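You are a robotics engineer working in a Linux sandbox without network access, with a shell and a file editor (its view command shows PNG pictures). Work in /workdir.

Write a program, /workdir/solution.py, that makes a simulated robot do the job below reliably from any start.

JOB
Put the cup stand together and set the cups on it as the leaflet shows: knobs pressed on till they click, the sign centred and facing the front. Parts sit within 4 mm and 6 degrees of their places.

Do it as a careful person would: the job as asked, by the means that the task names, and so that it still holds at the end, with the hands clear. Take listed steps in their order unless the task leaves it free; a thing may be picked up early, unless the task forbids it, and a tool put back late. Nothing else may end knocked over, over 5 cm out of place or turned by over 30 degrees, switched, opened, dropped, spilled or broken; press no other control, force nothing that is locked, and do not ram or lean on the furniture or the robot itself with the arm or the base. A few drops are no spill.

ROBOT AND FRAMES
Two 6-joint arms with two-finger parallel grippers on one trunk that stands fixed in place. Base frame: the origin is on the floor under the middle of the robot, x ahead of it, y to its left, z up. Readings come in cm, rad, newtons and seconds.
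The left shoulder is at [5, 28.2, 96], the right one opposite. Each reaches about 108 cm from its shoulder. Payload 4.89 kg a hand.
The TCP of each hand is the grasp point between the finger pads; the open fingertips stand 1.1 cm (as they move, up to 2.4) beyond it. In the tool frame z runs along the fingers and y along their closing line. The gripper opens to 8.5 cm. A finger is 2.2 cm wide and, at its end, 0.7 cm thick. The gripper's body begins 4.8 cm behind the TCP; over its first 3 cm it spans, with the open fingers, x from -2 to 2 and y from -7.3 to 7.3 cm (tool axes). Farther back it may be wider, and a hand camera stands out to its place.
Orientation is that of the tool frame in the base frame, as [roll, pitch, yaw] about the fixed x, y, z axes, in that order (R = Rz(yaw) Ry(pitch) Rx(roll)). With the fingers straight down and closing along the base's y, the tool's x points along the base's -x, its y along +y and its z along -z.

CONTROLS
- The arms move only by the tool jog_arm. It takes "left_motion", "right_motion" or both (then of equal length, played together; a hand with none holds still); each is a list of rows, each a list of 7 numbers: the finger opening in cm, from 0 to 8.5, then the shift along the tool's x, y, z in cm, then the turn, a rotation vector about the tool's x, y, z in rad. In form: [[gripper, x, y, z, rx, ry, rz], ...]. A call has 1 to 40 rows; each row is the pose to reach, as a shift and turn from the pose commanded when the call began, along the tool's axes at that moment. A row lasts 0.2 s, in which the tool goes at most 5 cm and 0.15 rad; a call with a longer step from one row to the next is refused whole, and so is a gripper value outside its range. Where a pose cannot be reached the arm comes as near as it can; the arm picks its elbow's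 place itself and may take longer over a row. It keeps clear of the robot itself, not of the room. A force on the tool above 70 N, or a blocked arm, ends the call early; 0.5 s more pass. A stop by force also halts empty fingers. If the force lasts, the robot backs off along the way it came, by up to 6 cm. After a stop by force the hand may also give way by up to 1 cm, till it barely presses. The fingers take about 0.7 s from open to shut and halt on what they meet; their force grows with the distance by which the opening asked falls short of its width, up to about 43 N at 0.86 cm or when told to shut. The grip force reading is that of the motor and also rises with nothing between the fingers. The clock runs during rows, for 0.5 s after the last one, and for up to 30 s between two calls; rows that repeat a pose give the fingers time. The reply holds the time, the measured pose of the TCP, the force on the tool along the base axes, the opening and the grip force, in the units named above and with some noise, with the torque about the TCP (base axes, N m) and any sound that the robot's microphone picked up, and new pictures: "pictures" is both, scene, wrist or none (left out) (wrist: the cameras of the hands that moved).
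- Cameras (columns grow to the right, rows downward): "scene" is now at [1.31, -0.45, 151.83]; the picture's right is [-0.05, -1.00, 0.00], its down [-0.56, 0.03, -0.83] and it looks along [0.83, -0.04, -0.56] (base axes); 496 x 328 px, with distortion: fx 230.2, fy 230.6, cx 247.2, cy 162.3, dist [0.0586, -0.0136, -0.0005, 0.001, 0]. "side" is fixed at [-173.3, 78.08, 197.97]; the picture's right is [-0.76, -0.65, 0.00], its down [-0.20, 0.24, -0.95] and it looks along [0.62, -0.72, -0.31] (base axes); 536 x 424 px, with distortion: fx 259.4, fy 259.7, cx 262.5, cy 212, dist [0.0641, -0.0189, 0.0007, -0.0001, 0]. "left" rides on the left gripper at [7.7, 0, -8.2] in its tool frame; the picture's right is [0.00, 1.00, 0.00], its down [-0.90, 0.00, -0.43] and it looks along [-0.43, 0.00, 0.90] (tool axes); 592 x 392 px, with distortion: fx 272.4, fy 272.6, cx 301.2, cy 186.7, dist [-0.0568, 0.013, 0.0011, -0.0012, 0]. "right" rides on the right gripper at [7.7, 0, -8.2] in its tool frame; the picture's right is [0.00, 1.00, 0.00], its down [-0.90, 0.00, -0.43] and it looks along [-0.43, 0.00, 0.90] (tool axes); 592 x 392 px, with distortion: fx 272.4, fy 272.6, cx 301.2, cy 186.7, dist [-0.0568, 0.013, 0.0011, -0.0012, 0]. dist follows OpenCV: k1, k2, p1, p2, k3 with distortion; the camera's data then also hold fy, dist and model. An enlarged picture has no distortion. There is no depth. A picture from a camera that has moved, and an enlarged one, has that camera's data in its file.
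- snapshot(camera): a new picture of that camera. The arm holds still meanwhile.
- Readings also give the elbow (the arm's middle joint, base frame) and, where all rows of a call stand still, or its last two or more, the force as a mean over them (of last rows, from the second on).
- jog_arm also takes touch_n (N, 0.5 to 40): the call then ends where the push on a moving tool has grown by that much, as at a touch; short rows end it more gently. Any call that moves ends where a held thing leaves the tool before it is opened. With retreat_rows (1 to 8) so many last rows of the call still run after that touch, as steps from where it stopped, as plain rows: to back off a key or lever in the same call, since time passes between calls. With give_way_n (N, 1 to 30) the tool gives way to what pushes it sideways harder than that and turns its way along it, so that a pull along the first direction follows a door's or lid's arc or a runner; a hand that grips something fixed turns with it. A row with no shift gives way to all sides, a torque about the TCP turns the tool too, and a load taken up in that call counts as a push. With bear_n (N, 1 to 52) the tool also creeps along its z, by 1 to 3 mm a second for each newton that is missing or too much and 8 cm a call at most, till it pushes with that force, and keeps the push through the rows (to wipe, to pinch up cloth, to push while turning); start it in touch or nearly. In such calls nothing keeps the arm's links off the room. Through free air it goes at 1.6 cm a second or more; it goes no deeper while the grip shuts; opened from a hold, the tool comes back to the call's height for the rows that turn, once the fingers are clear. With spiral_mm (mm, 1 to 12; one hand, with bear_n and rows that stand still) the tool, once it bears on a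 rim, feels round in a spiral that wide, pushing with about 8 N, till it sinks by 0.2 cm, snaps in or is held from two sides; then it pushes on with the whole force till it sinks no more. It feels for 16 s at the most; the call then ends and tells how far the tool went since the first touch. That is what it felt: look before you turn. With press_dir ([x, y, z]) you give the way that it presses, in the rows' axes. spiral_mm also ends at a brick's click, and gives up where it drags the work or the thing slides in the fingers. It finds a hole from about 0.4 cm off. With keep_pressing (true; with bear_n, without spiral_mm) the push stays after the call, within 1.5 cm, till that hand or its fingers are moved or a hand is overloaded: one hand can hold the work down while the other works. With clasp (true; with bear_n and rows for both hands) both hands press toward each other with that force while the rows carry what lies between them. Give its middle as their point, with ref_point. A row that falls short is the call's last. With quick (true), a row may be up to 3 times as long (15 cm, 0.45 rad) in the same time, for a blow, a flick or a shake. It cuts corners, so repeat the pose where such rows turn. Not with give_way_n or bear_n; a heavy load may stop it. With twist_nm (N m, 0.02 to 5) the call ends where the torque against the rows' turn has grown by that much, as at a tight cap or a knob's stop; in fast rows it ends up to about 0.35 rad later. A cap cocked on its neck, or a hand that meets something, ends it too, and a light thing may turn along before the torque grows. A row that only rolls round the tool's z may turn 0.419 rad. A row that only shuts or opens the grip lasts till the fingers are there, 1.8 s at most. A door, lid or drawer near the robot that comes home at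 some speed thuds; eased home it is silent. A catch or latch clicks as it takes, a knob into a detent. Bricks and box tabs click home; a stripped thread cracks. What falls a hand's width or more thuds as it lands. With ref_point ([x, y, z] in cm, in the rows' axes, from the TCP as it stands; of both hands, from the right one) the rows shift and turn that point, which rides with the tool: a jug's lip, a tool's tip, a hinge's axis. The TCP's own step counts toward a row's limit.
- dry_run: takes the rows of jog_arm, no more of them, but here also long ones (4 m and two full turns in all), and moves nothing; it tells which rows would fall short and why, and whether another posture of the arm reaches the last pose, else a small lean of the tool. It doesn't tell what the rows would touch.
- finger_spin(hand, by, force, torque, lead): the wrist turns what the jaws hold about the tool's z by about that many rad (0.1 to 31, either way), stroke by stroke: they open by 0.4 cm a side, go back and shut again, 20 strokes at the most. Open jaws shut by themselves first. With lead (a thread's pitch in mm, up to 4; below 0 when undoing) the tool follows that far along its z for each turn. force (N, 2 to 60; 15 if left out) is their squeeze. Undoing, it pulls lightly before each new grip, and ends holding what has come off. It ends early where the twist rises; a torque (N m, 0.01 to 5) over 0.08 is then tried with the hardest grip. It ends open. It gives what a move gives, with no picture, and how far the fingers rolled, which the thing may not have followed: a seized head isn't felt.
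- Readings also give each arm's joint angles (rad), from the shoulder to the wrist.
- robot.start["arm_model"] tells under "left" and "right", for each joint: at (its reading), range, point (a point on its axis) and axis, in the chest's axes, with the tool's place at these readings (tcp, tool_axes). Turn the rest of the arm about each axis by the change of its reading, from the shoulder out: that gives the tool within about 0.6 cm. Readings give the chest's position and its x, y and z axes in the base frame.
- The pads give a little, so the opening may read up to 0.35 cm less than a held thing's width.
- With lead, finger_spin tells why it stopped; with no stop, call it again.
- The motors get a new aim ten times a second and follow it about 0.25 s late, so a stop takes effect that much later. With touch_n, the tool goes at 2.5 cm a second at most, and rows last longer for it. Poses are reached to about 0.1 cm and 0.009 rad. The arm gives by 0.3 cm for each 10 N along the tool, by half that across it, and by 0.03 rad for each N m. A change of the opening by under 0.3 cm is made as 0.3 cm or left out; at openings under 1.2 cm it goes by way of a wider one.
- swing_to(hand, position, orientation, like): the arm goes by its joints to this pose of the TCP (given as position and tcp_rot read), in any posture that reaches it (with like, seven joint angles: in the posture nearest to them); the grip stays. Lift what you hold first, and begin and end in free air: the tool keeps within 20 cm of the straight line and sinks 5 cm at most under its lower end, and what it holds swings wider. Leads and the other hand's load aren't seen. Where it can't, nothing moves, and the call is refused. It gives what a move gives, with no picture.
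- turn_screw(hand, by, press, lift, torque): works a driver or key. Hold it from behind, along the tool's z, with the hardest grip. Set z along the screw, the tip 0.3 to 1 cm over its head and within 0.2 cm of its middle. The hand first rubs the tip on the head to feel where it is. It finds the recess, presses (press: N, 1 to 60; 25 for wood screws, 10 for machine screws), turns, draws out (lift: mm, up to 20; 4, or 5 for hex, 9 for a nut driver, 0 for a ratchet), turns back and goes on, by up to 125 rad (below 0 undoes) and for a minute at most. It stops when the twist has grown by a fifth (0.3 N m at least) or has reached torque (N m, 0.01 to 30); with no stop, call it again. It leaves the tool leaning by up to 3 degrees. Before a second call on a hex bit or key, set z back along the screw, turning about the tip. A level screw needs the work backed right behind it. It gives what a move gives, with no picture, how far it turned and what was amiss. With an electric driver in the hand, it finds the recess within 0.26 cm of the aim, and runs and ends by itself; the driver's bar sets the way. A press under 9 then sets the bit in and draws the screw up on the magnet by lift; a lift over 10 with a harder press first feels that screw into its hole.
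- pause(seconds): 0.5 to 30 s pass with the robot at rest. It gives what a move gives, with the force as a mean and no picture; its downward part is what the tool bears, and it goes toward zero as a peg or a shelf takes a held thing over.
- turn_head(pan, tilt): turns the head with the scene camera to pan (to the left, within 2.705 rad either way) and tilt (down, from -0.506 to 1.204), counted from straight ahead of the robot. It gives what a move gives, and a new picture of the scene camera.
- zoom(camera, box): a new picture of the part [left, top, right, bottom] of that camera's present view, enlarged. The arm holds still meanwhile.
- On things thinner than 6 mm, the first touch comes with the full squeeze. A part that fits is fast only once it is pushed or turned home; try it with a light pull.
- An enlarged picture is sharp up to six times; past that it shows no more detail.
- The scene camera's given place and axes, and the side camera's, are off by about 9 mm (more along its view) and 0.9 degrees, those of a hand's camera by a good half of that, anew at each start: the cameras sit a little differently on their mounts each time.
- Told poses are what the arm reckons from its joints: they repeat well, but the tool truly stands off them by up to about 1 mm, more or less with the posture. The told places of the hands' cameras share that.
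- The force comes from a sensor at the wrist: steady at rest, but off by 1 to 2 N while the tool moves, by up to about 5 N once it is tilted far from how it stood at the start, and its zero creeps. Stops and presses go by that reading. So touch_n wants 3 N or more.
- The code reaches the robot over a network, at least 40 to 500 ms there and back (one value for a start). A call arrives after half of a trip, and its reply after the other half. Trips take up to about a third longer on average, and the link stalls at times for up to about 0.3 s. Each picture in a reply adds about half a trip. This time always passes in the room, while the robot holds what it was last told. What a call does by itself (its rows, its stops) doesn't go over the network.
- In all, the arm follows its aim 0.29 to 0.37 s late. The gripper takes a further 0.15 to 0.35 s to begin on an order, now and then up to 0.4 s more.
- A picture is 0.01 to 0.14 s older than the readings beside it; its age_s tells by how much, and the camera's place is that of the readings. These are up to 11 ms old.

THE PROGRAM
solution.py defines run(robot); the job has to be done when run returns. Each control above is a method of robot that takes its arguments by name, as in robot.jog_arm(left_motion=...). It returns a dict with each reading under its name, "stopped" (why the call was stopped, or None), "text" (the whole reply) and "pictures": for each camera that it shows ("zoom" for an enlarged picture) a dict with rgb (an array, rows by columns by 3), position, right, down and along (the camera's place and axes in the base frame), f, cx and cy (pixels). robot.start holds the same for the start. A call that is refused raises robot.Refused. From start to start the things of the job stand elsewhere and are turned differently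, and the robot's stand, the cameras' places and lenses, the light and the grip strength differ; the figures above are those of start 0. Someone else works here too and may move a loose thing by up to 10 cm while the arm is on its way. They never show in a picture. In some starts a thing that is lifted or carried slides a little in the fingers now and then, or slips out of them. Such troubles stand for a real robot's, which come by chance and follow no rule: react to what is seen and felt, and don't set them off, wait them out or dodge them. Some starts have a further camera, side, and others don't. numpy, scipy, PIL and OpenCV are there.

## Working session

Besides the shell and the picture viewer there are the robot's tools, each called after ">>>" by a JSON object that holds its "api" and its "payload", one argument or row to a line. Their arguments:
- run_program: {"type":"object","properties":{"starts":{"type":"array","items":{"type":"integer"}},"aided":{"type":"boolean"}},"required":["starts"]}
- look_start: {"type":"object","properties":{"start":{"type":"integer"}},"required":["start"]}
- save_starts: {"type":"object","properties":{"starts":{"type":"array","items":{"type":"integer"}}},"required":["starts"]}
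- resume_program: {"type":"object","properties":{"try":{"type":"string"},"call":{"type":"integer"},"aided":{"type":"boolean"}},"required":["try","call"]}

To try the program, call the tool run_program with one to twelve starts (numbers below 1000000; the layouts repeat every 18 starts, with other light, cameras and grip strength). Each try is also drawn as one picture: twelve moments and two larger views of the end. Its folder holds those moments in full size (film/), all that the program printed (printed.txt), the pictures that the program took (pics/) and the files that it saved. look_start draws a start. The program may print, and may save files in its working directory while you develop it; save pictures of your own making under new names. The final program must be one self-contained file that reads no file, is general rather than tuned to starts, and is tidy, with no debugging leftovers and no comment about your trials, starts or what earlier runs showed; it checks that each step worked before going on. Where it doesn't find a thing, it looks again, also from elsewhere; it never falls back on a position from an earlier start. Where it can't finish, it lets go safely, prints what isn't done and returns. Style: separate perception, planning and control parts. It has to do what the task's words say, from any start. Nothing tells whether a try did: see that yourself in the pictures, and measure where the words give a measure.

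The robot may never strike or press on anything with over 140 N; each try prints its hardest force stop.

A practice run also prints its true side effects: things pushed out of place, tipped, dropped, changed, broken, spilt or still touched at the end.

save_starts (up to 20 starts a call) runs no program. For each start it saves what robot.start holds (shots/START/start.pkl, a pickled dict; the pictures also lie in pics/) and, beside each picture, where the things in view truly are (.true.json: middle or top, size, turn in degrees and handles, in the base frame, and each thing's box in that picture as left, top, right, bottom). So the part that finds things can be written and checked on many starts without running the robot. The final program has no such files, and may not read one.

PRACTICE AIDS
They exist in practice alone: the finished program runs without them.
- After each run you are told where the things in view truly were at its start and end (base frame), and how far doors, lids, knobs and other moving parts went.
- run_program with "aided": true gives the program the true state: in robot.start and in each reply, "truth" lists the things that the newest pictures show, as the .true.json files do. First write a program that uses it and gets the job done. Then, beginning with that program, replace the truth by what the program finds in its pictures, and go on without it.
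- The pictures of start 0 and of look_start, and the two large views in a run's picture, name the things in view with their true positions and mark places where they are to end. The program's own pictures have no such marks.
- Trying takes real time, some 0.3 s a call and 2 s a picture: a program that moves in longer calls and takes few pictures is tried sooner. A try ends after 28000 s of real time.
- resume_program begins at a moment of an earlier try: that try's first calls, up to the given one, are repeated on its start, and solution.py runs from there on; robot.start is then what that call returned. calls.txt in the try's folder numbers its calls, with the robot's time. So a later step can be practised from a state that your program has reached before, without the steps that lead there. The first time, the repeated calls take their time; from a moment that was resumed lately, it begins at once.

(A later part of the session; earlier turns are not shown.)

```bash
cd /workdir/dev && cat src/c_picture.py src/d1_fit.py src/d3_scene.py
```

```text
# =============================================================================
# PERCEPTION
# =============================================================================


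class Picture:
    """A picture, with the hand whose camera took it and the fingers that hide a part of it."""

    def __init__(self, data, hand):
        self.data, self.hand = data, hand
        self.screen = fingers(hand.opening).grown(0.3).moved(hand.pose)
        self.pads = moved_edges(pad_edges(hand.opening), hand.pose)
        self.rgb = np.asarray(data["rgb"], np.float32)
        self.size = np.array(self.rgb.shape[1::-1])
        self.told = rigid(pose(data["position"], np.array([data["right"], data["down"], data["along"]]).T))
        self.smooth = cv2.GaussianBlur(self.rgb, (0, 0), 0.7) * (100 / max(self.rgb.mean(), 40))

    @property
    def pose(self):
        return self.told @ self.hand.mount

    def pixels(self, points, camera=None):
        return project(self.data, self.pose if camera is None else camera, points)

    def shows(self, points):
        pixels = self.pixels(points)
        inside = (pixels > 1).all(1) & (pixels < self.size - 2).all(1)
        return inside & ~self.screen.hides(self.pose[:3, 3], points)

    def mask(self, solid):
        """The pixels that a solid in front of the camera covers."""
        mask = np.zeros(self.rgb.shape[:2], np.uint8)
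        for corners in solid.corners().reshape(-1, 8, 3):
            if ((corners - self.pose[:3, 3]) @ self.pose[:3, 2]).min() > 0:
                cv2.fillConvexPoly(mask, cv2.convexHull(np.round(self.pixels(corners)).astype(np.int32)), 1)
        return mask > 0


def project(lens, camera, points):
    local = (points - camera[:3, 3]) @ camera[:3, :3]
    x, y = np.clip(local[:, :2] / np.maximum(local[:, 2:], 0.01), -2, 2).T
    if "dist" in lens:
        k1, k2, p1, p2, _ = lens["dist"]
        r2 = x * x + y * y
        gain = 1 + k1 * r2 + k2 * r2 * r2
        x, y = x * gain + 2 * p1 * x * y + p2 * (r2 + 2 * x * x), y * gain + p1 * (r2 + 2 * y * y) + 2 * p2 * x * y
    return np.stack([lens["f"] * x + lens["cx"], lens.get("fy", lens["f"]) * y + lens["cy"]], 1)


def zoom_box(lens, camera, points, margin=14):
    """The part of the view that holds the points, or None if that is about all of it."""
    size = np.array(lens["rgb"].shape[1::-1])
    pixels = np.clip(project(lens, camera, points), 0, size)
    low, high = pixels.min(0) - margin, pixels.max(0) + margin
    share = max(*(high - low) / size, 0.2)
    if share > 0.85:
        return None
    corner = np.clip((low + high - share * size) / 2, 0, size - share * size)
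    return [int(v) for v in (*corner, *(corner + share * size))]


# ---- Measuring: a part's edges are laid over the edges in the pictures ----

ON_TABLE = (2, 2, 0, 0, 0, 0.3)
FREE = (1, 1, 1, 0.2, 0.2, 0.2)
FAINTEST_EDGE = 2.0


@dataclass
class Fit:
    """How the things and the camera had to move, and how many edge samples there were to see.

    The support is the share of them that was found; the weakest is that share among those across the worst direction.
    """
    motion: np.ndarray
    mount: np.ndarray
    seen: float = 0.0
    support: float = 0.0
    weakest: float = 0.0

    @property
    def good(self):
        return self.support > 0.55 and self.weakest > 0.3 and self.seen >= 6


class Profiles:
    """The edges that a picture has near each edge sample, along a line across it."""

    def __init__(self, picture, camera, rows, slack):
        self.on_hand = rows is picture.pads
        pixels = picture.pixels(rows[:, MID], camera)
        scale = picture.data["f"] / np.linalg.norm(rows[:, MID] - camera[:3, 3], axis=1)
        along = picture.pixels(rows[:, MID] + rows[:, EXTENT], camera) - pixels
        keep = (pixels > 4).all(1) & (pixels < picture.size - 5).all(1) & (np.linalg.norm(along, axis=1) > 0.3)
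        self.picture, self.rows, self.pixels, self.scale = picture, rows[keep], pixels[keep], scale[keep]
        if not keep.any():
            return
        along = along[keep]
        self.normals = unit(along[:, ::-1] * (1, -1))
        outward = picture.pixels(self.rows[:, MID] + 0.05 * self.rows[:, OUTWARD], camera) - self.pixels
        self.normals *= np.where((self.normals * outward).sum(1) < 0, -1, 1)[:, None]
        reach = math.ceil(np.clip(slack * np.median(self.scale), 4, 60))
        offsets = np.arange(-reach - 1.5, reach + 1.6, 0.5)
        grid = (self.pixels[:, None, None] + offsets[:, None, None] * self.normals[:, None, None]
                + np.linspace(-1, 1, 7)[:, None] * along[:, None, None]).astype(np.float32)
        colours = cv2.remap(picture.smooth, grid.reshape(len(grid), -1, 2), None, cv2.INTER_CUBIC,
                            borderMode=cv2.BORDER_REPLICATE).reshape(len(grid), len(offsets), 7, 3).mean(2)
        change = (colours[:, 4:] - colours[:, :-4]) / 2
        strength = np.linalg.norm(change, axis=2) * (self.rows[:, TONE, None] * change.sum(2) >= 0)
        before, here, after = strength[:, :-2], strength[:, 1:-1], strength[:, 2:]
        self.strength = here * ((here > before) & (here >= after) & (here > FAINTEST_EDGE))
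        self.offsets = offsets[3:-3] + 0.25 * (before - after) / np.minimum(before - 2 * here + after, -1e-6)

    def nearest(self, expected, width):
        """For each sample, the offset of the strongest edge near the expected one, and the trust in it."""
        score = np.sqrt(self.strength) * np.exp(-0.5 * ((self.offsets - expected[:, None]) / width[:, None]) ** 2)
        pick = np.arange(len(score)), score.argmax(1)
        return self.offsets[pick], np.minimum(self.strength[pick] / 6, 1) * (score[pick] > 0.05)


def fit(things, pictures, spread, slack, others=(), pivot=None, mount_spread=(0,) * 6, pads=False):
    """Moves the things as one body until their edges lie on those in the pictures.

    The spread tells how far they may be off along and about the pivot's axes, the slack how far to search.
    With a mount spread, the place of the camera on the hand is fitted as well; the hand's own pads help in that.
    """
    pivot = shift(*things[0].middle()) if pivot is None else rigid(pivot)
    spread = np.array([*spread, *mount_spread], float)
    free = np.nonzero(spread)[0]
    values = np.zeros(12)

    def motion(values):
        return about(pivot, twist(values))

    def across(profiles, values, since):
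        points = profiles.rows[:, MID]
        points = points if profiles.on_hand else apply(motion(values) @ inverse(motion(since)), points)
        pixels = profiles.picture.pixels(points, profiles.picture.pose @ twist(values[6:]))
        return ((pixels - profiles.pixels) * profiles.normals).sum(1)

    for reach in (slack, slack / 2, slack / 4, 0.1, 0.1):
        moved = [thing.moved(motion(values)) for thing in things]
        views = []
        for picture in pictures:
            camera = picture.pose @ twist(values[6:])
            rows = visible_edges(moved, others, picture, camera[:3, 3])
            views += [Profiles(picture, camera, rows, 1.3 * reach)] if len(rows) else []
            views += [Profiles(picture, camera, picture.pads, 1.3 * reach)] if pads else []
        views = [view for view in views if len(view.rows)]
        if not views:
            return Fit(np.eye(4), np.eye(4))
        slopes = [np.array([across(view, values + 1e-4 * np.eye(12)[k], values) / 1e-4 for k in free])
                  .reshape(len(free), len(view.rows)).T for view in views]
        weight = np.concatenate([view.rows[:, WEIGHT] for view in views])
        scale = np.concatenate([view.scale for view in views])
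        slope, step = np.vstack(slopes), np.zeros(len(free))
        for share in (0.7, 0.55, 0.45, 0.35, 0.3):
            found, trust = np.hstack([view.nearest(rows @ step, np.maximum(share * reach * view.scale, 1.5))
                                      for view, rows in zip(views, slopes)])
            width = np.maximum(share * reach * scale * 0.7, 0.6)
            pull = weight * trust / (width ** 2 + (found - slope @ step) ** 2) / 4
            step = np.linalg.solve(slope.T @ (slope * pull[:, None]) + np.diag(spread[free] ** -2.0),
                                   slope.T @ (pull * found) - values[free] / spread[free] ** 2)
        values[free] += step
    close = np.abs(found - slope @ step) < np.maximum(0.06 * scale, 1.2)
    backed = weight * close * np.minimum(1.5 * trust, 1)
    support = backed.sum() / weight.sum()
    gain = slope[:, free < 3] / scale[:, None]
    doubt = 1.5 * np.eye(gain.shape[1])
    shares = np.linalg.solve(gain.T @ (gain * weight[:, None]) + doubt, gain.T @ (gain * backed[:, None]) + support * doubt)
    return Fit(motion(values), twist(values[6:]), weight.sum(), support, np.linalg.eigvals(shares).real.min())


def visible_edges(things, others, picture, eye):
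    """The edge samples of the things that neither another thing nor a finger hides."""
    visible = []
    for thing in things:
        rows = thing.shape.outline(thing.pose, eye)
        screens = [picture.screen] + [t.shape.screen.moved(t.pose) for t in things if t is not thing]
        screens += [t.solid().grown(0.05) for t in others]
        visible.append(rows[~Solid.union(screens).hides(eye, rows[:, MID])])
    return np.vstack(visible)


# ---- What is known of the room ----


class Scene:
    """The table, the base, the other things on it and the parts that are in their seats."""

    def __init__(self, height):
        self.height = height
        self.table = self.bare = self.centre = self.base = self.leaflet = None
        self.things = []
        self.steps = leaflet_steps()
        self.seats = [seat for step in self.steps for seat in step]

    def stand(self):
        return [self.base] + [seat.part for seat in self.seats if seat.part]

    def empty_seats(self):
        return [seat for seat in self.seats if not seat.part]

    def place_of(self, seat):
        """The seat's pose in the room.  The sign's follows the slots, as the posts have some play."""
        place = self.base.pose @ seat.pose
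        slots = [apply(inverse(place) @ thing.pose, (0, 0, 18.5)) for thing in self.stand() if thing.shape is POST]
        if seat.shape is SIGN and len(slots) == 2:
            (x0, y0, _), (x1, y1, _) = slots
            return place @ upright(0, (y0 + y1) / 2, 0, math.atan((y1 - y0) / (x1 - x0)))
        return place

    def others(self, *left_out):
        return [thing for thing in self.things if thing not in left_out]

    def packed_with(self, rack):
        """A rack or holder and the parts that stand in it."""
        return [rack] + [thing for thing in self.others(rack) if rack.solid().contains(thing.pose[None, :3, 3])[0]]

    def forget(self, thing):
        self.things = self.others(thing)
        for seat in self.seats:
            seat.part = None if seat.part is thing else seat.part

    def with_only(self, *things):
        scene = copy.copy(self)
        scene.things = list(things)
        return scene

    def foreseen(self, site, seat):
        """The scene as it will be when the base is at the site and it is this seat's turn."""
        earlier = self.seats[:self.seats.index(seat)]
        used_up = {other.shape for other in earlier} - {seat.shape}
        return self.with_only(Thing(BASE, site), *[Thing(other.shape, site @ other.pose) for other in earlier],
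                              *[thing for thing in self.others(*self.stand()) if thing.shape not in used_up])

    def loose(self, seat):
        """The parts that could go into the seat."""
        return [thing for thing in self.others(*self.stand()) if (thing.shape, thing.colour) == (seat.shape, seat.colour)]

    def riders(self):
        """The loose parts that lie on the stand."""
        room = Solid.of(((-13.2, 13.2), (-11.4, 11.4), (0, 30))).moved(self.base.pose)
        return [thing for thing in self.others(*self.stand()) if thing.shape in FALLEN and thing.solid().gap(room) < 0]

    def inset(self, points):
        """How far inside the table's outline the points lie."""
        start, way = self.table, unit(np.roll(self.table, -1, 0) - self.table)
        return ((points[..., None, :2] - start) * way[:, ::-1] * (-1, 1)).sum(-1).min(-1)

    def furniture(self):
        """The table, the leaflet, and the chest that stands back from the table's right front corner."""
        front, right = self.table.min(0)
        solid = Solid.of(((front, 140), (right, 140), (self.height - 5, self.height)),
                         ((front + 26, 140), (right - 100, right - 3.5), (0, self.height + 22)),
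                         ((front + 23, 140), (right - 100, right - 17), (0, self.height + 22)))
        return solid + self.leaflet.solid() if self.leaflet else solid

    def obstacles(self, *left_out):
        return Solid.union([self.furniture()] + [thing.solid() for thing in self.others(*left_out)])

    def open_area(self, *left_out):
        """The cells of the table, round the base, on which no known thing stands."""
        area = (self.inset(GRID) > 0.5) & (np.linalg.norm(GRID - self.centre, axis=2) < 62) & (GRID[..., 0] < 120)
        if self.leaflet:
            area &= ~covered(Solid.of(((-23, 23), (-3, 50), (0, 1))).moved(self.leaflet.pose))
        return area & ~covered(Solid.union(thing.solid() for thing in self.others(*left_out)))

    def floors(self):
        """The levels over the table on which a part may have come to lie, each with its cells."""
        floors = {0.0: self.open_area(*self.things)}
        for thing in self.things:
            if thing.shape in (BASE, SHELF, RACK):
                level = round(2 * (thing.corners()[:, 2].max() - self.height)) / 2
                floors[level] = floors.get(level, False) | covered(thing.solid().grown(1.0))
        return floors


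def base_sightings(survey, scene):
    """Where the base may be, the likeliest first.  The cameras are not calibrated yet, so its turn is left open."""
    def merit(candidate):
        score, place = candidate
        bases = [Thing(BASE, place @ upright(0, 0, 0, yaw)) for yaw in (0, QUARTER)]
        return score * max(sum(fit([base], [picture], (2, 2, 1, 0, 0, 0.1), 2.0).support for picture in survey.pictures)
                           for base in bases)

    candidates = survey.candidates([Thing(BASE, np.eye(4))], scene.inset(GRID) > 5, 2)
    return [Thing(BASE, place) for _, place in sorted(candidates, key=merit, reverse=True)]


def base_guesses(base, pictures):
    """Poses near that of the base for a range of table heights, the likeliest first."""
    survey, near = Survey(pictures, base.pose[2, 3]), np.linalg.norm(GRID - base.pose[:2, 3], axis=2) < 8
    guesses = [(score, place @ shift(z=lift - 0.7)) for lift in range(-3, 5)
               for score, place in survey.candidates([Thing(BASE, shift(z=lift))], near, 1)]
    return [place for _, place in sorted(guesses, key=lambda guess: -guess[0])]


def calibrate(base, albums):
    """Finds both the base and each camera's place on its hand, from a list of pictures by each.  False if it cannot."""
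    def adjust(pictures, height_spread, slacks):
        hand = pictures[0].hand
        for slack in slacks:
            match = fit([base], pictures, (2, 2, height_spread, 0, 0, 0.2), slack,
                        mount_spread=(0.6,) * 3 + (0.012,) * 3, pads=slack < 0.4)
            hand.mount, base.pose = hand.mount @ match.mount, match.motion @ base.pose
        return match.support

    first, second = albums
    first[0].hand.mount = second[0].hand.mount = np.eye(4)
    tries = []
    for guess in base_guesses(base, first + second):
        first[0].hand.mount, base.pose = np.eye(4), guess
        for slacks in ((1.6, 0.5), (0.5,), (0.5,)):
            tries.append((adjust(first, 2.0, slacks), first[0].hand.mount, base.pose))
            base.pose = base.pose @ upright(0, 0, 0, math.pi)
        if max(entry[0] for entry in tries) > 0.92:
            break
    _, first[0].hand.mount, base.pose = max(tries, key=lambda entry: entry[0])
    adjust(first, 2.0, [0.3])
    height = base.pose[2, 3]
    adjust(second, 2.0, (1.6, 0.5, 0.3))
    base.pose = shift(z=(height - base.pose[2, 3]) / 2) @ base.pose
    return min([adjust(album, 0, [0.3]) for album in albums]) > 0.8


def find_leaflet(survey, scene):
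    near = np.linalg.norm(GRID - scene.base.pose[:2, 3], axis=2) < 32
    score, place = survey.candidates([Thing(LEAFLET_FOOT, np.eye(4))], near, 1)[0]
    if score > 0.25:
        return Thing(LEAFLET, place @ upright(0, 0, 0, 0 if place[0, 1] > 0 else math.pi))


def find_packed(survey, scene):
    """Adds to the scene the rack and the holder, if it still lacks them, and the parts that stand in them."""
    for shape, packed in PACKED.items():
        if not any(thing.shape is shape for thing in scene.things):
            group = [Thing(shape, np.eye(4))] + [Thing(*entry) for entry in packed]
            for _, things in survey.find(group, scene.open_area()):
                scene.things += things


def find_laid_out(survey, scene):
    """Adds to the scene the parts that stand upright on the table."""
    survey.look_past([thing for thing in scene.things if thing.shape in (SIDE, POST, SIGN)])
    for seat in (step[0] for step in scene.steps if step[0].shape in (SHELF, KNOB, CUP)):
        group = [Thing(seat.shape, np.eye(4), seat.colour)]
        for _, things in survey.find(group, scene.open_area(), missing(scene, seat)):
            scene.things += things


def missing(scene, seat):
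    """How many parts of the seat's kind are not accounted for."""
    return sum(other.name == seat.name and not other.part for other in scene.seats) - len(scene.loose(seat))


def stray_sightings(survey, scene, seat):
    """Where a missing part for the seat may be, whichever way up and on whatever it lies; the likeliest first."""
    kind = Thing(seat.shape, np.eye(4), seat.colour)
    survey.look_past([thing for thing in scene.things if thing.shape in (SIDE, POST, SIGN) or thing.name == kind.name
                      or thing.shape is BASE and kind.shape is POST])
    sightings = []
    for rest, (level, cells) in itertools.product([resting(seat.shape)] + FALLEN[seat.shape], scene.floors().items()):
        thing = kind.moved(shift(z=level) @ rest)
        for score, place in survey.candidates([thing], cells, 2):
            if score > FAINTEST_SIGHTING:
                match = fit([thing.moved(place)], survey.pictures, FREE, 1.2, scene.things)
                sightings.append((score * match.support, thing.moved(match.motion @ place)))
    best = []
    for merit, thing in sorted(sightings, key=lambda sighting: -sighting[0]):
        if merit > 0.05 and fits_in(scene, thing, 1.0) and all(norm(thing.middle() - b.middle()) > 4 for b in best):
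            best.append(thing)
    return best


def fits_in(scene, thing, tolerance):
    """Whether the thing could be there, given where the table and the other things are."""
    others = [other.solid() for other in scene.others(thing) if other.shape not in (BASE, RACK, HOLDER)]
    return thing.solid().gap(Solid.union(others)) > -tolerance and thing.corners()[:, 2].min() > scene.height - tolerance


def identify(scene, thing, pictures):
    """Works out from close pictures how a stray part lies.  False if it is not there."""
    pivot = shift(*thing.middle())
    if np.ptp(thing.shape.corners, axis=0).max() < 6:
        floor = upright(*pivot[:2, 3], thing.corners()[:, 2].min())
        rests = [Thing(thing.shape, rest) for rest in [resting(thing.shape)] + FALLEN[thing.shape]]
        guesses = [floor @ upright(0, 0, 0, yaw) @ rest.pose @ inverse(thing.pose)
                   for rest in rests for yaw in yaws_of(rest, math.pi / 6)]
    else:
        frame = pose(pivot[:3, 3], thing.pose[:3, :3])
        flips = [about(frame, pose(rotation=turn(math.pi * axis))) for axis in np.eye(3)]
        flips += [about(frame, upright(0, 0, 0, QUARTER))] * (thing.shape is POST)
        guesses = flips + tilts(thing, 0.15)
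    found = any([track(scene, [thing], pictures, FREE, slack, guesses=some) for slack, some in ((1.2, guesses), (0.3, []))])
    return found and fits_in(scene, thing, 0.5) and looks_like(thing, pictures)


def looks_like(thing, pictures):
    """Whether the pictures show the thing's material where it is."""
    shares = []
    for picture in pictures:
        chance = materials(picture)
        inside = picture.mask(thing.shape.screen.moved(thing.pose)) & ~picture.mask(picture.screen)
        shares += [sum(chance[name][inside].mean() for name in made_of(thing))] if inside.any() else []
    return max(shares, default=0) > 0.25


# ---- Keeping up with what moves ----

SETTLED = (0.15, 0.15, 0, 0, 0, 0.006)
IN_SEAT = (0.3, 0.3, 0.3, 0.1, 0.1, 0.05)
HELD = (0.09, 0.1, 0.07, 0.004, 0.005, 0.004)
SLIPPED = (0.6, 0.1, 0.6, 0.006, 0.15, 0.006)


def track(scene, things, pictures, spread, slack, pivot=None, guesses=()):
    """Corrects the poses of things that move as one, trying each guessed motion too.  False if they are not found."""
    best, best_merit = None, 0.0
    for guess, bonus in [(np.eye(4), 0.02)] + [(guess, 0.0) for guess in guesses]:
        match = fit([thing.moved(guess) for thing in things], pictures, spread, slack, scene.others(*things), pivot)
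        if match.good and match.support + bonus > best_merit:
            best, best_merit = match.motion @ guess, match.support + bonus
    for thing in things if best is not None else []:
        thing.pose = best @ thing.pose
    return best is not None


def slips(shape):
    """The ways in which the part may have moved between the pads, each with its spread and its unlikelihood.

    The hand's camera sees the sign edge on, so it cannot tell how that one has slipped.
    """
    turns = [(0, swing) for swing in (0, -0.09, 0.09, -0.2, 0.2)] + [(-0.12, 0), (0.12, 0)] * (shape is CUP)
    spread = np.maximum(SLIPPED, (0, 0, 0, 0.1 * (shape is CUP), 0, 0))
    ways = [((0, 0, down, cant, swing, 0), spread, 0.08 + 0.05 * down + 0.2 * math.hypot(cant, swing))
            for down in (0, 0.5, 1.0) for cant, swing in turns]
    return [((0,) * 6, HELD, 0.0)] + ways * (shape is not SIGN)


def track_load(scene, thing, pictures, pads):
    """Corrects the pose of a thing in the fingers, whose pads touch it at that pose.  False if it is not found."""
    best, best_merit = None, 0.0
    for slip, spread, doubt in slips(thing.shape):
        guess = about(pads, twist(slip))
        match = fit([thing.moved(guess)], pictures, spread, 0.6, scene.others(thing), pads)
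        if match.good and match.support - doubt > best_merit:
            best, best_merit = match.motion @ guess, match.support - doubt
    if best is not None:
        thing.pose = best @ thing.pose
    return best is not None


def relocate(scene, group, survey):
    """Follows a group of things that may have been pushed about, but not turned by much.  False if it is not found."""
    anchor = group[0].pose
    near = np.linalg.norm(GRID - anchor[:2, 3], axis=2) < 20
    yaws = yaw_of(anchor) + np.arange(-0.6, 0.61, 0.06)
    places = survey.candidates([thing.moved(inverse(anchor)) for thing in group], near, 2, yaws)
    guesses = [place @ inverse(anchor) for score, place in places if score > FAINTEST_SIGHTING]
    return track(scene, group, survey.pictures, ON_TABLE, 1.0, guesses=guesses)


def is_gone(scene, thing, pictures):
    """Whether the pictures show the thing's place without it."""
    match = fit([thing], pictures, (0.15, 0.15, 0.1, 0.01, 0.01, 0.01), 0.4, scene.others(thing))
    return match.seen >= 10 and match.support < 0.42


def refresh(scene, pictures):
    """Brings the scene up to date: follows what is about in its place and forgets what is not."""
    survey = Survey(pictures, scene.height)
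    groups = [scene.stand()] + [scene.packed_with(thing) for thing in scene.things if thing.shape in PACKED]
    for group in groups:
        relocate(scene, group, survey)
    held = [thing for group in groups for thing in group[1:] if thing.shape is not KNOB]
    for thing in held + scene.others(*itertools.chain(*groups)):
        if (thing in held or not track(scene, [thing], pictures, ON_TABLE, 0.8)) and is_gone(scene, thing, pictures):
            scene.forget(thing)


def like_pose(shape, place, present):
    """Of the poses in which the part looks the same at that place, the one nearest to the present one."""
    spin = yaw_of(inverse(place) @ present)
    return place @ upright(0, 0, 0, spin if shape.symmetry > 2 else spin - wrap(spin, 2 * math.pi / shape.symmetry))


def misfit(thing, place):
    """How far the thing's middle is off from that place, and by what angle it is turned against it."""
    error = inverse(like_pose(thing.shape, place, thing.pose)) @ thing.pose
    middle = apply(inverse(thing.pose), thing.middle())
    return norm(apply(error, middle) - middle), norm(turn_vector(error[:3, :3]))


def is_seated(seat, place, thing):
    off, angle = misfit(thing, place)
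    return off < 0.3 and angle < 0.07 and lean_of(inverse(place) @ thing.pose) < seat.lean


def tilts(thing, angle):
    """Motions that lean the thing to four sides about its middle."""
    pivot = pose(thing.middle(), thing.pose[:3, :3] if lean_of(thing.pose) < 0.4 else None)
    return [about(pivot, twist((0, 0, 0, x, y, 0))) for x, y in ((angle, 0), (-angle, 0), (0, angle), (0, -angle))]


def face_print(sign, picture):
    """Turns the sign's pose about if the face that the picture shows is not what that pose makes it."""
    side = np.sign(apply(inverse(sign.pose), picture.pose[:3, 3])[1])
    points = np.array([(x, 0.27 * side, z) for x in np.arange(-7, 7, 0.13) for z in np.arange(2, 3.6, 0.2)])
    share = face_shows(picture, sign, points, ["red", "dark wood"])
    if share is not None and (share > 0.08) == (side > 0):
        sign.pose = sign.pose @ upright(0, 0, 0, math.pi)
    return share is not None
```

```bash
cd /workdir/dev && cat src/g_control.py src/f2_views.py && cat show.sh && cat wrap.py
```

```text
# =============================================================================
# CONTROL
# =============================================================================

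TOUCH = 5.0
CREEP = 0.12
STILL = np.zeros(6)


class Setback(Exception):
    """A step did not work; it may be tried again after a new look."""


class Hand:
    """One arm with its gripper and its camera."""

    def __init__(self, robot, side):
        self.robot, self.side, self.arm = robot, side, Arm(side)
        self.lens = robot.start["pictures"][side]
        self.grip = WIDE
        self.mount, self.table_tint = np.eye(4), None
        self.load = self.hold = self.transfer = None
        self.sounds = ""
        self.read(robot.start)

    def read(self, reply):
        rotation = Rotation.from_euler("xyz", reply[f"{self.side}_tcp_rot"]).as_matrix()
        self.pose = pose(reply[f"{self.side}_position"], rotation)
        self.opening = reply[f"{self.side}_opening"]
        self.force, self.torque = (np.array(reply[f"{self.side}_wrist_{name}"]) for name in ("force", "torque"))
        self.stopped = reply.get("stopped")
        self.sounds += reply.get("heard") or ""
        if self.load:
            self.load.pose = self.pose @ self.hold

    def holds(self):
        """Whether the fingers stand as far apart as the part that they took is wide."""
        return abs(self.opening + 0.1 - self.transfer.grip.width) < 0.3

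    def pads(self):
        """The pose at which the pads touch what they hold."""
        return self.pose @ shift(z=fingertip(self.opening) - 0.6)

    def body(self):
        """The gripper and what it holds, in the tool's frame."""
        if self.load:
            return gripper(self.opening) + self.load.shape.solid.moved(self.hold)
        return gripper(self.opening) + fingers(self.grip)

    def jog(self, rows, **options):
        rows = [[float(self.grip), *map(float, row)] for row in rows]
        try:
            self.read(self.robot.jog_arm(**{f"{self.side}_motion": rows}, pictures="none", **options))
        except self.robot.Refused as refusal:
            raise Setback(f"a move was refused: {refusal}") from refusal
        return not self.stopped

    def follow(self, poses, **options):
        """Goes through the poses, one to a row.  False if something stopped it."""
        poses = list(poses) + [poses[-1]] * (not options)
        while poses:
            rows = []
            while poses and len(rows) < 40 and (not rows or norm(rows[-1][3:]) < 2.4):
                step = inverse(self.pose) @ poses.pop(0)
                rows.append(np.append(step[:3, 3], turn_vector(step[:3, :3])))
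            if not self.jog(rows, **options):
                return False
        return True

    def move(self, goal, step=2.0, **options):
        """Goes straight to the pose, so far in each row."""
        return self.follow(self.arm.glide(self.pose, goal, step), **options)

    def rise(self, height, step=1.0):
        return self.move(shift(z=height) @ self.pose, step)

    def settle(self, goal):
        """Goes to a pose near by, and makes up for what the foot of the load then lacks."""
        for _ in range(3):
            self.move(goal, 0.3)
            if apart(self.pose @ self.hold, goal @ self.hold) < 0.035:
                break

    def sink(self, depth):
        """Goes straight down so far.  False if it met something first."""
        return depth < 0.05 or self.move(shift(z=-depth) @ self.pose, CREEP, touch_n=TOUCH)

    def creep(self, depth):
        """The same in small steps, to stop at a push that is too light to turn the load between the pads."""
        force, torque = self.force, self.torque
        for _ in range(round(depth / CREEP)):
            self.rise(-CREEP)
            if self.force[2] - force[2] > 4 or abs((self.torque - torque) @ self.pose[:3, 1]) > 0.22:
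                return False
        return True

    def set_fingers(self, opening):
        self.grip = opening
        self.jog([STILL])

    def press(self, force, seconds=0.4, **options):
        """Bears straight down with that force."""
        down = [float(value) for value in -self.pose[2, :3]]
        self.jog([STILL] * round(seconds / 0.2), bear_n=force, press_dir=down, **options)

    def picture(self, points=None):
        """A new picture from this hand's camera, enlarged around the points if there are any."""
        box = None if points is None else zoom_box(self.lens, self.pose @ CAMERA, points)
        if box:
            data = self.robot.zoom(camera=self.side, box=box)["pictures"]["zoom"]
        else:
            data = self.robot.snapshot(camera=self.side)["pictures"][self.side]
        return Picture(data, self)


# ---- Where to look from ----

SAFE_HEIGHT = 114.0
CHECK_VIEWS = ((0, 28, 0.2), (-1.2, 30, 0.2), (1.0, 30, 0.3))
BASE_VIEWS = ((0, 36, 0.15), (-1.3, 38, 0.1), (1.2, 40, 0.1), (-0.6, 42, 0.6))


def rest_pose(arm):
    return hand_pose((50, 42 * arm.outward, SAFE_HEIGHT), 0, 0.25)


def survey_poses(arm):
    return [hand_pose((58, 42 * arm.outward - 5, SAFE_HEIGHT), 0, 0.25),
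            hand_pose((62, 14 * arm.outward - 5, SAFE_HEIGHT), 0, 0.2)]


def search_views(arm, centre):
    """Further views of the table on this arm's side: the point, yaw, distance and tilt of each."""
    spots = (((-12, 8), 0.9), ((8, 25), -0.9), ((-12, 35), 0), ((10, 5), -1.2))
    return [(centre + (x, y * arm.outward, 0), yaw, 40, 0.1) for (x, y), yaw in spots]


def view_pose(arm, point, yaw, distance, tilt, floor):
    """A pose from which the camera looks at the point, leaning as far as reach needs and staying above the floor."""
    for lean in np.arange(0, 0.9, 0.1):
        away = unit(np.append(point[:2] - arm.shoulder[:2], 0))
        rotation = turn(np.cross(away, UP) * lean) @ hand_pose((0, 0, 0), yaw * arm.outward, tilt)[:3, :3]
        sight = rotation @ CAMERA[:3, :3] @ unit((0, -0.2, 1))
        place = pose(point - distance * sight - rotation @ CAMERA[:3, 3], rotation)
        place[:3, 3] += sight / sight[2] * max(floor - gripper(WIDE).moved(place).corners()[:, 2].min(), 0)
        if arm.slack(place) > 2:
            break
    return arm.drawn_in(place)
#!/bin/bash
# show.sh run from to : log lines between call numbers, without plain moves unless 4th arg
python - "$@" <<'PY'
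import sys,re
r,a,b=sys.argv[1],int(sys.argv[2]),int(sys.argv[3]); n=0
for l in open(f'/workdir/runs/{r}/dev.log'):
    m=re.match(r' #(\d+)',l) or re.match(r'  f\d+_\w+ #(\d+)',l)
    if m: n=int(m.group(1))
    if a<=n<=b:
        if len(sys.argv)<5 and (l.startswith(" ~") or re.match(r' #\d+ t\d+ . n\d+ g[\d.]+  -> .*\] +$',l.rstrip('\n')) or l.startswith(('LIFT','LET_GO','  misfit [0. 0.]')) or (l.startswith('  gone?') and 'False' in l)): continue
        print(re.sub(' +',' ',l.rstrip())[:170])
PY


# ======== DEV ========
import os, time, pickle, traceback, sys
from PIL import Image
np.set_printoptions(precision=2, suppress=True, linewidth=200)
_LOG = open("dev.log", "w"); _N = [0, 0]; _JOB = []; _Q = [False]
def _log(*a): print(*a, file=_LOG, flush=True)
def _six(T): return np.r_[T[:3, 3], np.degrees(turn_vector(T[:3, :3]))]
class _Robot:
    def __init__(s, r): s._r = r; s.start = r.start; s.Refused = r.Refused
    def __getattr__(s, k):
        f = getattr(s._r, k)
        def g(*a, **kw):
            r = f(*a, **kw); _N[0] += 1
            if k == "jog_arm":
                side = "left" if "left_motion" in kw else "right"; m = kw[side + "_motion"]
                o = {a: b for a, b in kw.items() if "motion" not in a and a not in ("pictures", "press_dir")}
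                extra = {a: b for a, b in r.items() if not a.startswith(("left_", "right_", "chest", "head")) and a not in ("t", "text", "pictures", "stopped", "truth") and "joints allow" not in a and "stopped in" not in a}
                _log(f" {'~' if _Q[0] else '#'}{_N[0]} t{r['t']:.0f} {side[0]} n{len(m)} g{m[-1][0]:.1f}", o or "", "->", np.array(r[side + "_position"]), "op", r[side + "_opening"], "F", r[side + "_wrist_force"], "T", r[side + "_wrist_torque"], (r["stopped"] or "").split("; the commanded")[0].replace("the force on the tool changed by as much as was asked", "TOUCH"), extra or "")
            elif k not in ("zoom", "snapshot"): _log(f" #{_N[0]} {k}", kw, r.get("stopped"))
            return r
        return g
def _overlay(p, things, others):
    im = (255 * np.clip(p.rgb * (110 / p.rgb.mean()) / 255, 0, 1) ** .8).astype(np.uint8); k = 900 / im.shape[1]
    im = cv2.resize(im, None, fx=k, fy=k, interpolation=cv2.INTER_CUBIC)
    r = visible_edges(things, others, p, p.pose[:3, 3])
    for u in p.pixels(r[:, MID]) if len(r) else []:
        cv2.circle(im, tuple(int(v) for v in np.round(((u + .5) * k - .5) * 16)), 24, (0, 255, 0), -1, cv2.LINE_AA, 4)
    return im
def _dump(things): return [(t.shape.name, t.pose.copy(), t.colour) for t in things]
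_track, _fit, _last = track, fit, [None]
def fit(*a, **k):
    _last[0] = _fit(*a, **k); return _last[0]
def track(scene, things, pictures, spread, slack, pivot=None, guesses=()):
    before = things[0].pose.copy(); P = before if pivot is None else pivot.copy()
    ok = _track(scene, things, pictures, spread, slack, pivot, guesses); m = _last[0]; _N[1] += 1
    if guesses and ok: m = _fit(things, pictures, (.01,) * 3 + (.001,) * 3, .1, scene.others(*things))
    name = f"f{_N[1]:03d}_{things[0].shape.name.replace(' ', '')}"
    _log(f"  {name} #{_N[0]} sup {m.support:.2f}/{m.weakest:.2f} n {m.seen:.0f} d", _six(inverse(P) @ (things[0].pose @ inverse(before) if ok else m.motion) @ P), "OK" if ok else "BAD")
    shown = things if ok else [t.moved(m.motion) for t in things]
    Image.fromarray(_overlay(pictures[-1], shown, scene.others(*things))).save(name + ".jpg", quality=80)
    return ok
_tl = track_load
def track_load(scene, thing, pictures, pads):
    before = thing.pose.copy(); ok = _tl(scene, thing, pictures, pads); _N[1] += 1
    m = _fit([thing], pictures, (.01,) * 3 + (.001,) * 3, .1, scene.others(thing), pads)
    name = f"f{_N[1]:03d}_held{thing.shape.name}"
    _log(f"  {name} #{_N[0]} sup {m.support:.2f}/{m.weakest:.2f} n {m.seen:.0f} d", _six(inverse(pads) @ thing.pose @ inverse(before) @ pads), "OK" if ok else "BAD")
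    Image.fromarray(_overlay(pictures[-1], [thing], scene.others(thing))).save(name + ".jpg", quality=80)
    return ok
_lower = Job.lower
def _low(self, hand, home, depth):
    _Q[0] = True; a = hand.pose @ hand.hold; n = _N[0]
    try: h = _lower(self, hand, home, depth)
    finally: _Q[0] = False
    b = home @ hand.hold
    _log(f"  peck #{n}-{_N[0]} at", (a[:3, 3] - b[:3, 3]) @ self.scene.base.pose[:3, :3], f"h {h:.2f} end", ((hand.pose @ hand.hold)[:3, 3] - b[:3, 3]) @ self.scene.base.pose[:3, :3], "F", hand.force, f"Ty {hand.torque @ hand.pose[:3, 1]:.2f}", "T" if hand.stopped else "")
    return h
Job.lower = _low
def _trace(name):
    f = getattr(Job, name)
    def g(self, *a, **k):
        d = []
        for x in a:
            if isinstance(x, Transfer): d.append(f"{x.thing.name} {x.hand.side} cost {x.cost:.1f} grip {x.grip.pose[:3, 3]} tilt {math.acos(min(1, -x.grip.pose[2, 2])):.2f}")
            if isinstance(x, Seat): d.append(f"{x.name} {x.pose[:3, 3]}")
            if isinstance(x, np.ndarray) and x.shape == (4, 4): d.append(str(x[:3, 3]))
        _log(name.upper(), *d)
        if name == "insert": home = self.aim(*a); place = self.scene.place_of(a[1]); hold = a[0].hold.copy(); n0 = _N[0]
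        try:
            r = f(self, *a, **k)
            if name == "insert": _log("  SEATED", a[1].shape.name, a[0].side, r, _N[0] - n0, (a[0].pose[:3, 3] - home[:3, 3]) @ place[:3, :3], "toolx", (home[:3, 0] @ place[:3, :3]))
            if name == "insert" and not r: _SET.append(f"#{_N[0]} retry {a[1].name}")
        except Setback as e:
            if not hasattr(e, "told"):
                e.told = 1; _log("SETBACK", e); _SET.append(f"#{_N[0]} {e}"[:100])
                if len([s for s in _SET if "retry" not in s]) > _MAXSET: raise RuntimeError("too many setbacks")
            raise
        if name in ("fill", "survey", "look_again"): _save(self)
        if name in ("survey", "look_again"): _log("  things", len(self.scene.things), "missing", sorted({s.name for s in self.scene.seats if missing(self.scene, s)}), "empty", sum(not s.part for s in self.scene.seats))
        if name == "survey": _log("  base", _six(self.scene.base.pose), [_six(h.mount) for h in self.hands])
        if name == "fill" and a[0].shape in (POST, SIGN): _log("  misfit", np.array(misfit(a[0].part, self.scene.place_of(a[0]))) * (1, 57.3) if a[0].part else None)
        return r
    setattr(Job, name, g)
_SET = []
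def _save(job):
    sc = job.scene
    pickle.dump(dict(table=sc.table, bare=sc.bare, height=sc.height, centre=sc.centre, leaflet=sc.leaflet and sc.leaflet.pose, things=_dump(sc.things),
                     parts=[sc.things.index(s.part) if s.part else None for s in sc.seats], base=sc.things.index(sc.base),
                     hands=[(h.mount, h.table_tint, h.lens, h.grip) for h in job.hands], n=_N[0]), open(f"state_{_N[0]}.pkl", "wb"))
def _restore(job, path):
    D = pickle.load(open(path, "rb")); sc = job.scene = Scene(D["height"]); sc.table = D["table"]; sc.centre = D["centre"]; sc.bare = D["bare"]
    names = {s.name: s for s in (BASE, SIDE, SHELF, KNOB, POST, SIGN, CUP, RACK, HOLDER)}
    sc.leaflet = Thing(LEAFLET, D["leaflet"]); sc.things = [Thing(names[n], rigid(P), c) for n, P, c in D["things"]]; sc.base = sc.things[D["base"]]
    for s, k in zip(sc.seats, D["parts"]): s.part = None if k is None else sc.things[k]
    for h, (m, t, l, g) in zip(job.hands, D["hands"]): h.mount, h.table_tint, h.lens, h.grip = m, t, l, g
    _N[0] = D["n"]
_RESUME = None; _MAXSET = 6
for _n in ("survey", "take", "lift", "set_aside", "place_base", "fill", "line_up", "insert", "put_down", "lay_down", "bring", "search", "sits_well", "look_again", "find_strays", "look_from_higher"):
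    if hasattr(Job, _n): _trace(_n)
_init = Job.__init__
def _new(self, robot):
    if _RESUME: robot.start = dict(robot.start, pictures={"left": None, "right": None})
    _init(self, robot); _JOB.append(self)
    if _RESUME: _restore(self, _RESUME)
Job.__init__ = _new
_run = run
def run(robot):
    t0 = time.time()
    try: _run(_Robot(robot))
    except Exception:
        _log(traceback.format_exc()); print(traceback.format_exc()[-150:])
    sc = _JOB[0].scene
    print("calls", _N[0], "real", round(time.time() - t0), "setbacks", _SET)
    if sc and sc.things: pickle.dump((sc.table, sc.leaflet and sc.leaflet.pose, _dump(sc.things), [h.mount for h in _JOB[0].hands]), open("scene.pkl", "wb"))
_ident = identify
def identify(scene, thing, pictures):
    a = _six(thing.pose); r = _ident(scene, thing, pictures); _log("  identify", thing.name, a, "->", _six(thing.pose), r); return r
_face = face_shows
def face_shows(*a):
    r = _face(*a); _log("  face", r); return r
_gone = is_gone
def is_gone(scene, thing, pictures):
    r = _gone(scene, thing, pictures); _log("  gone?", thing.name, thing.pose[:3, 3], f"{_last[0].support:.2f} {_last[0].seen:.0f}", r); return r
```

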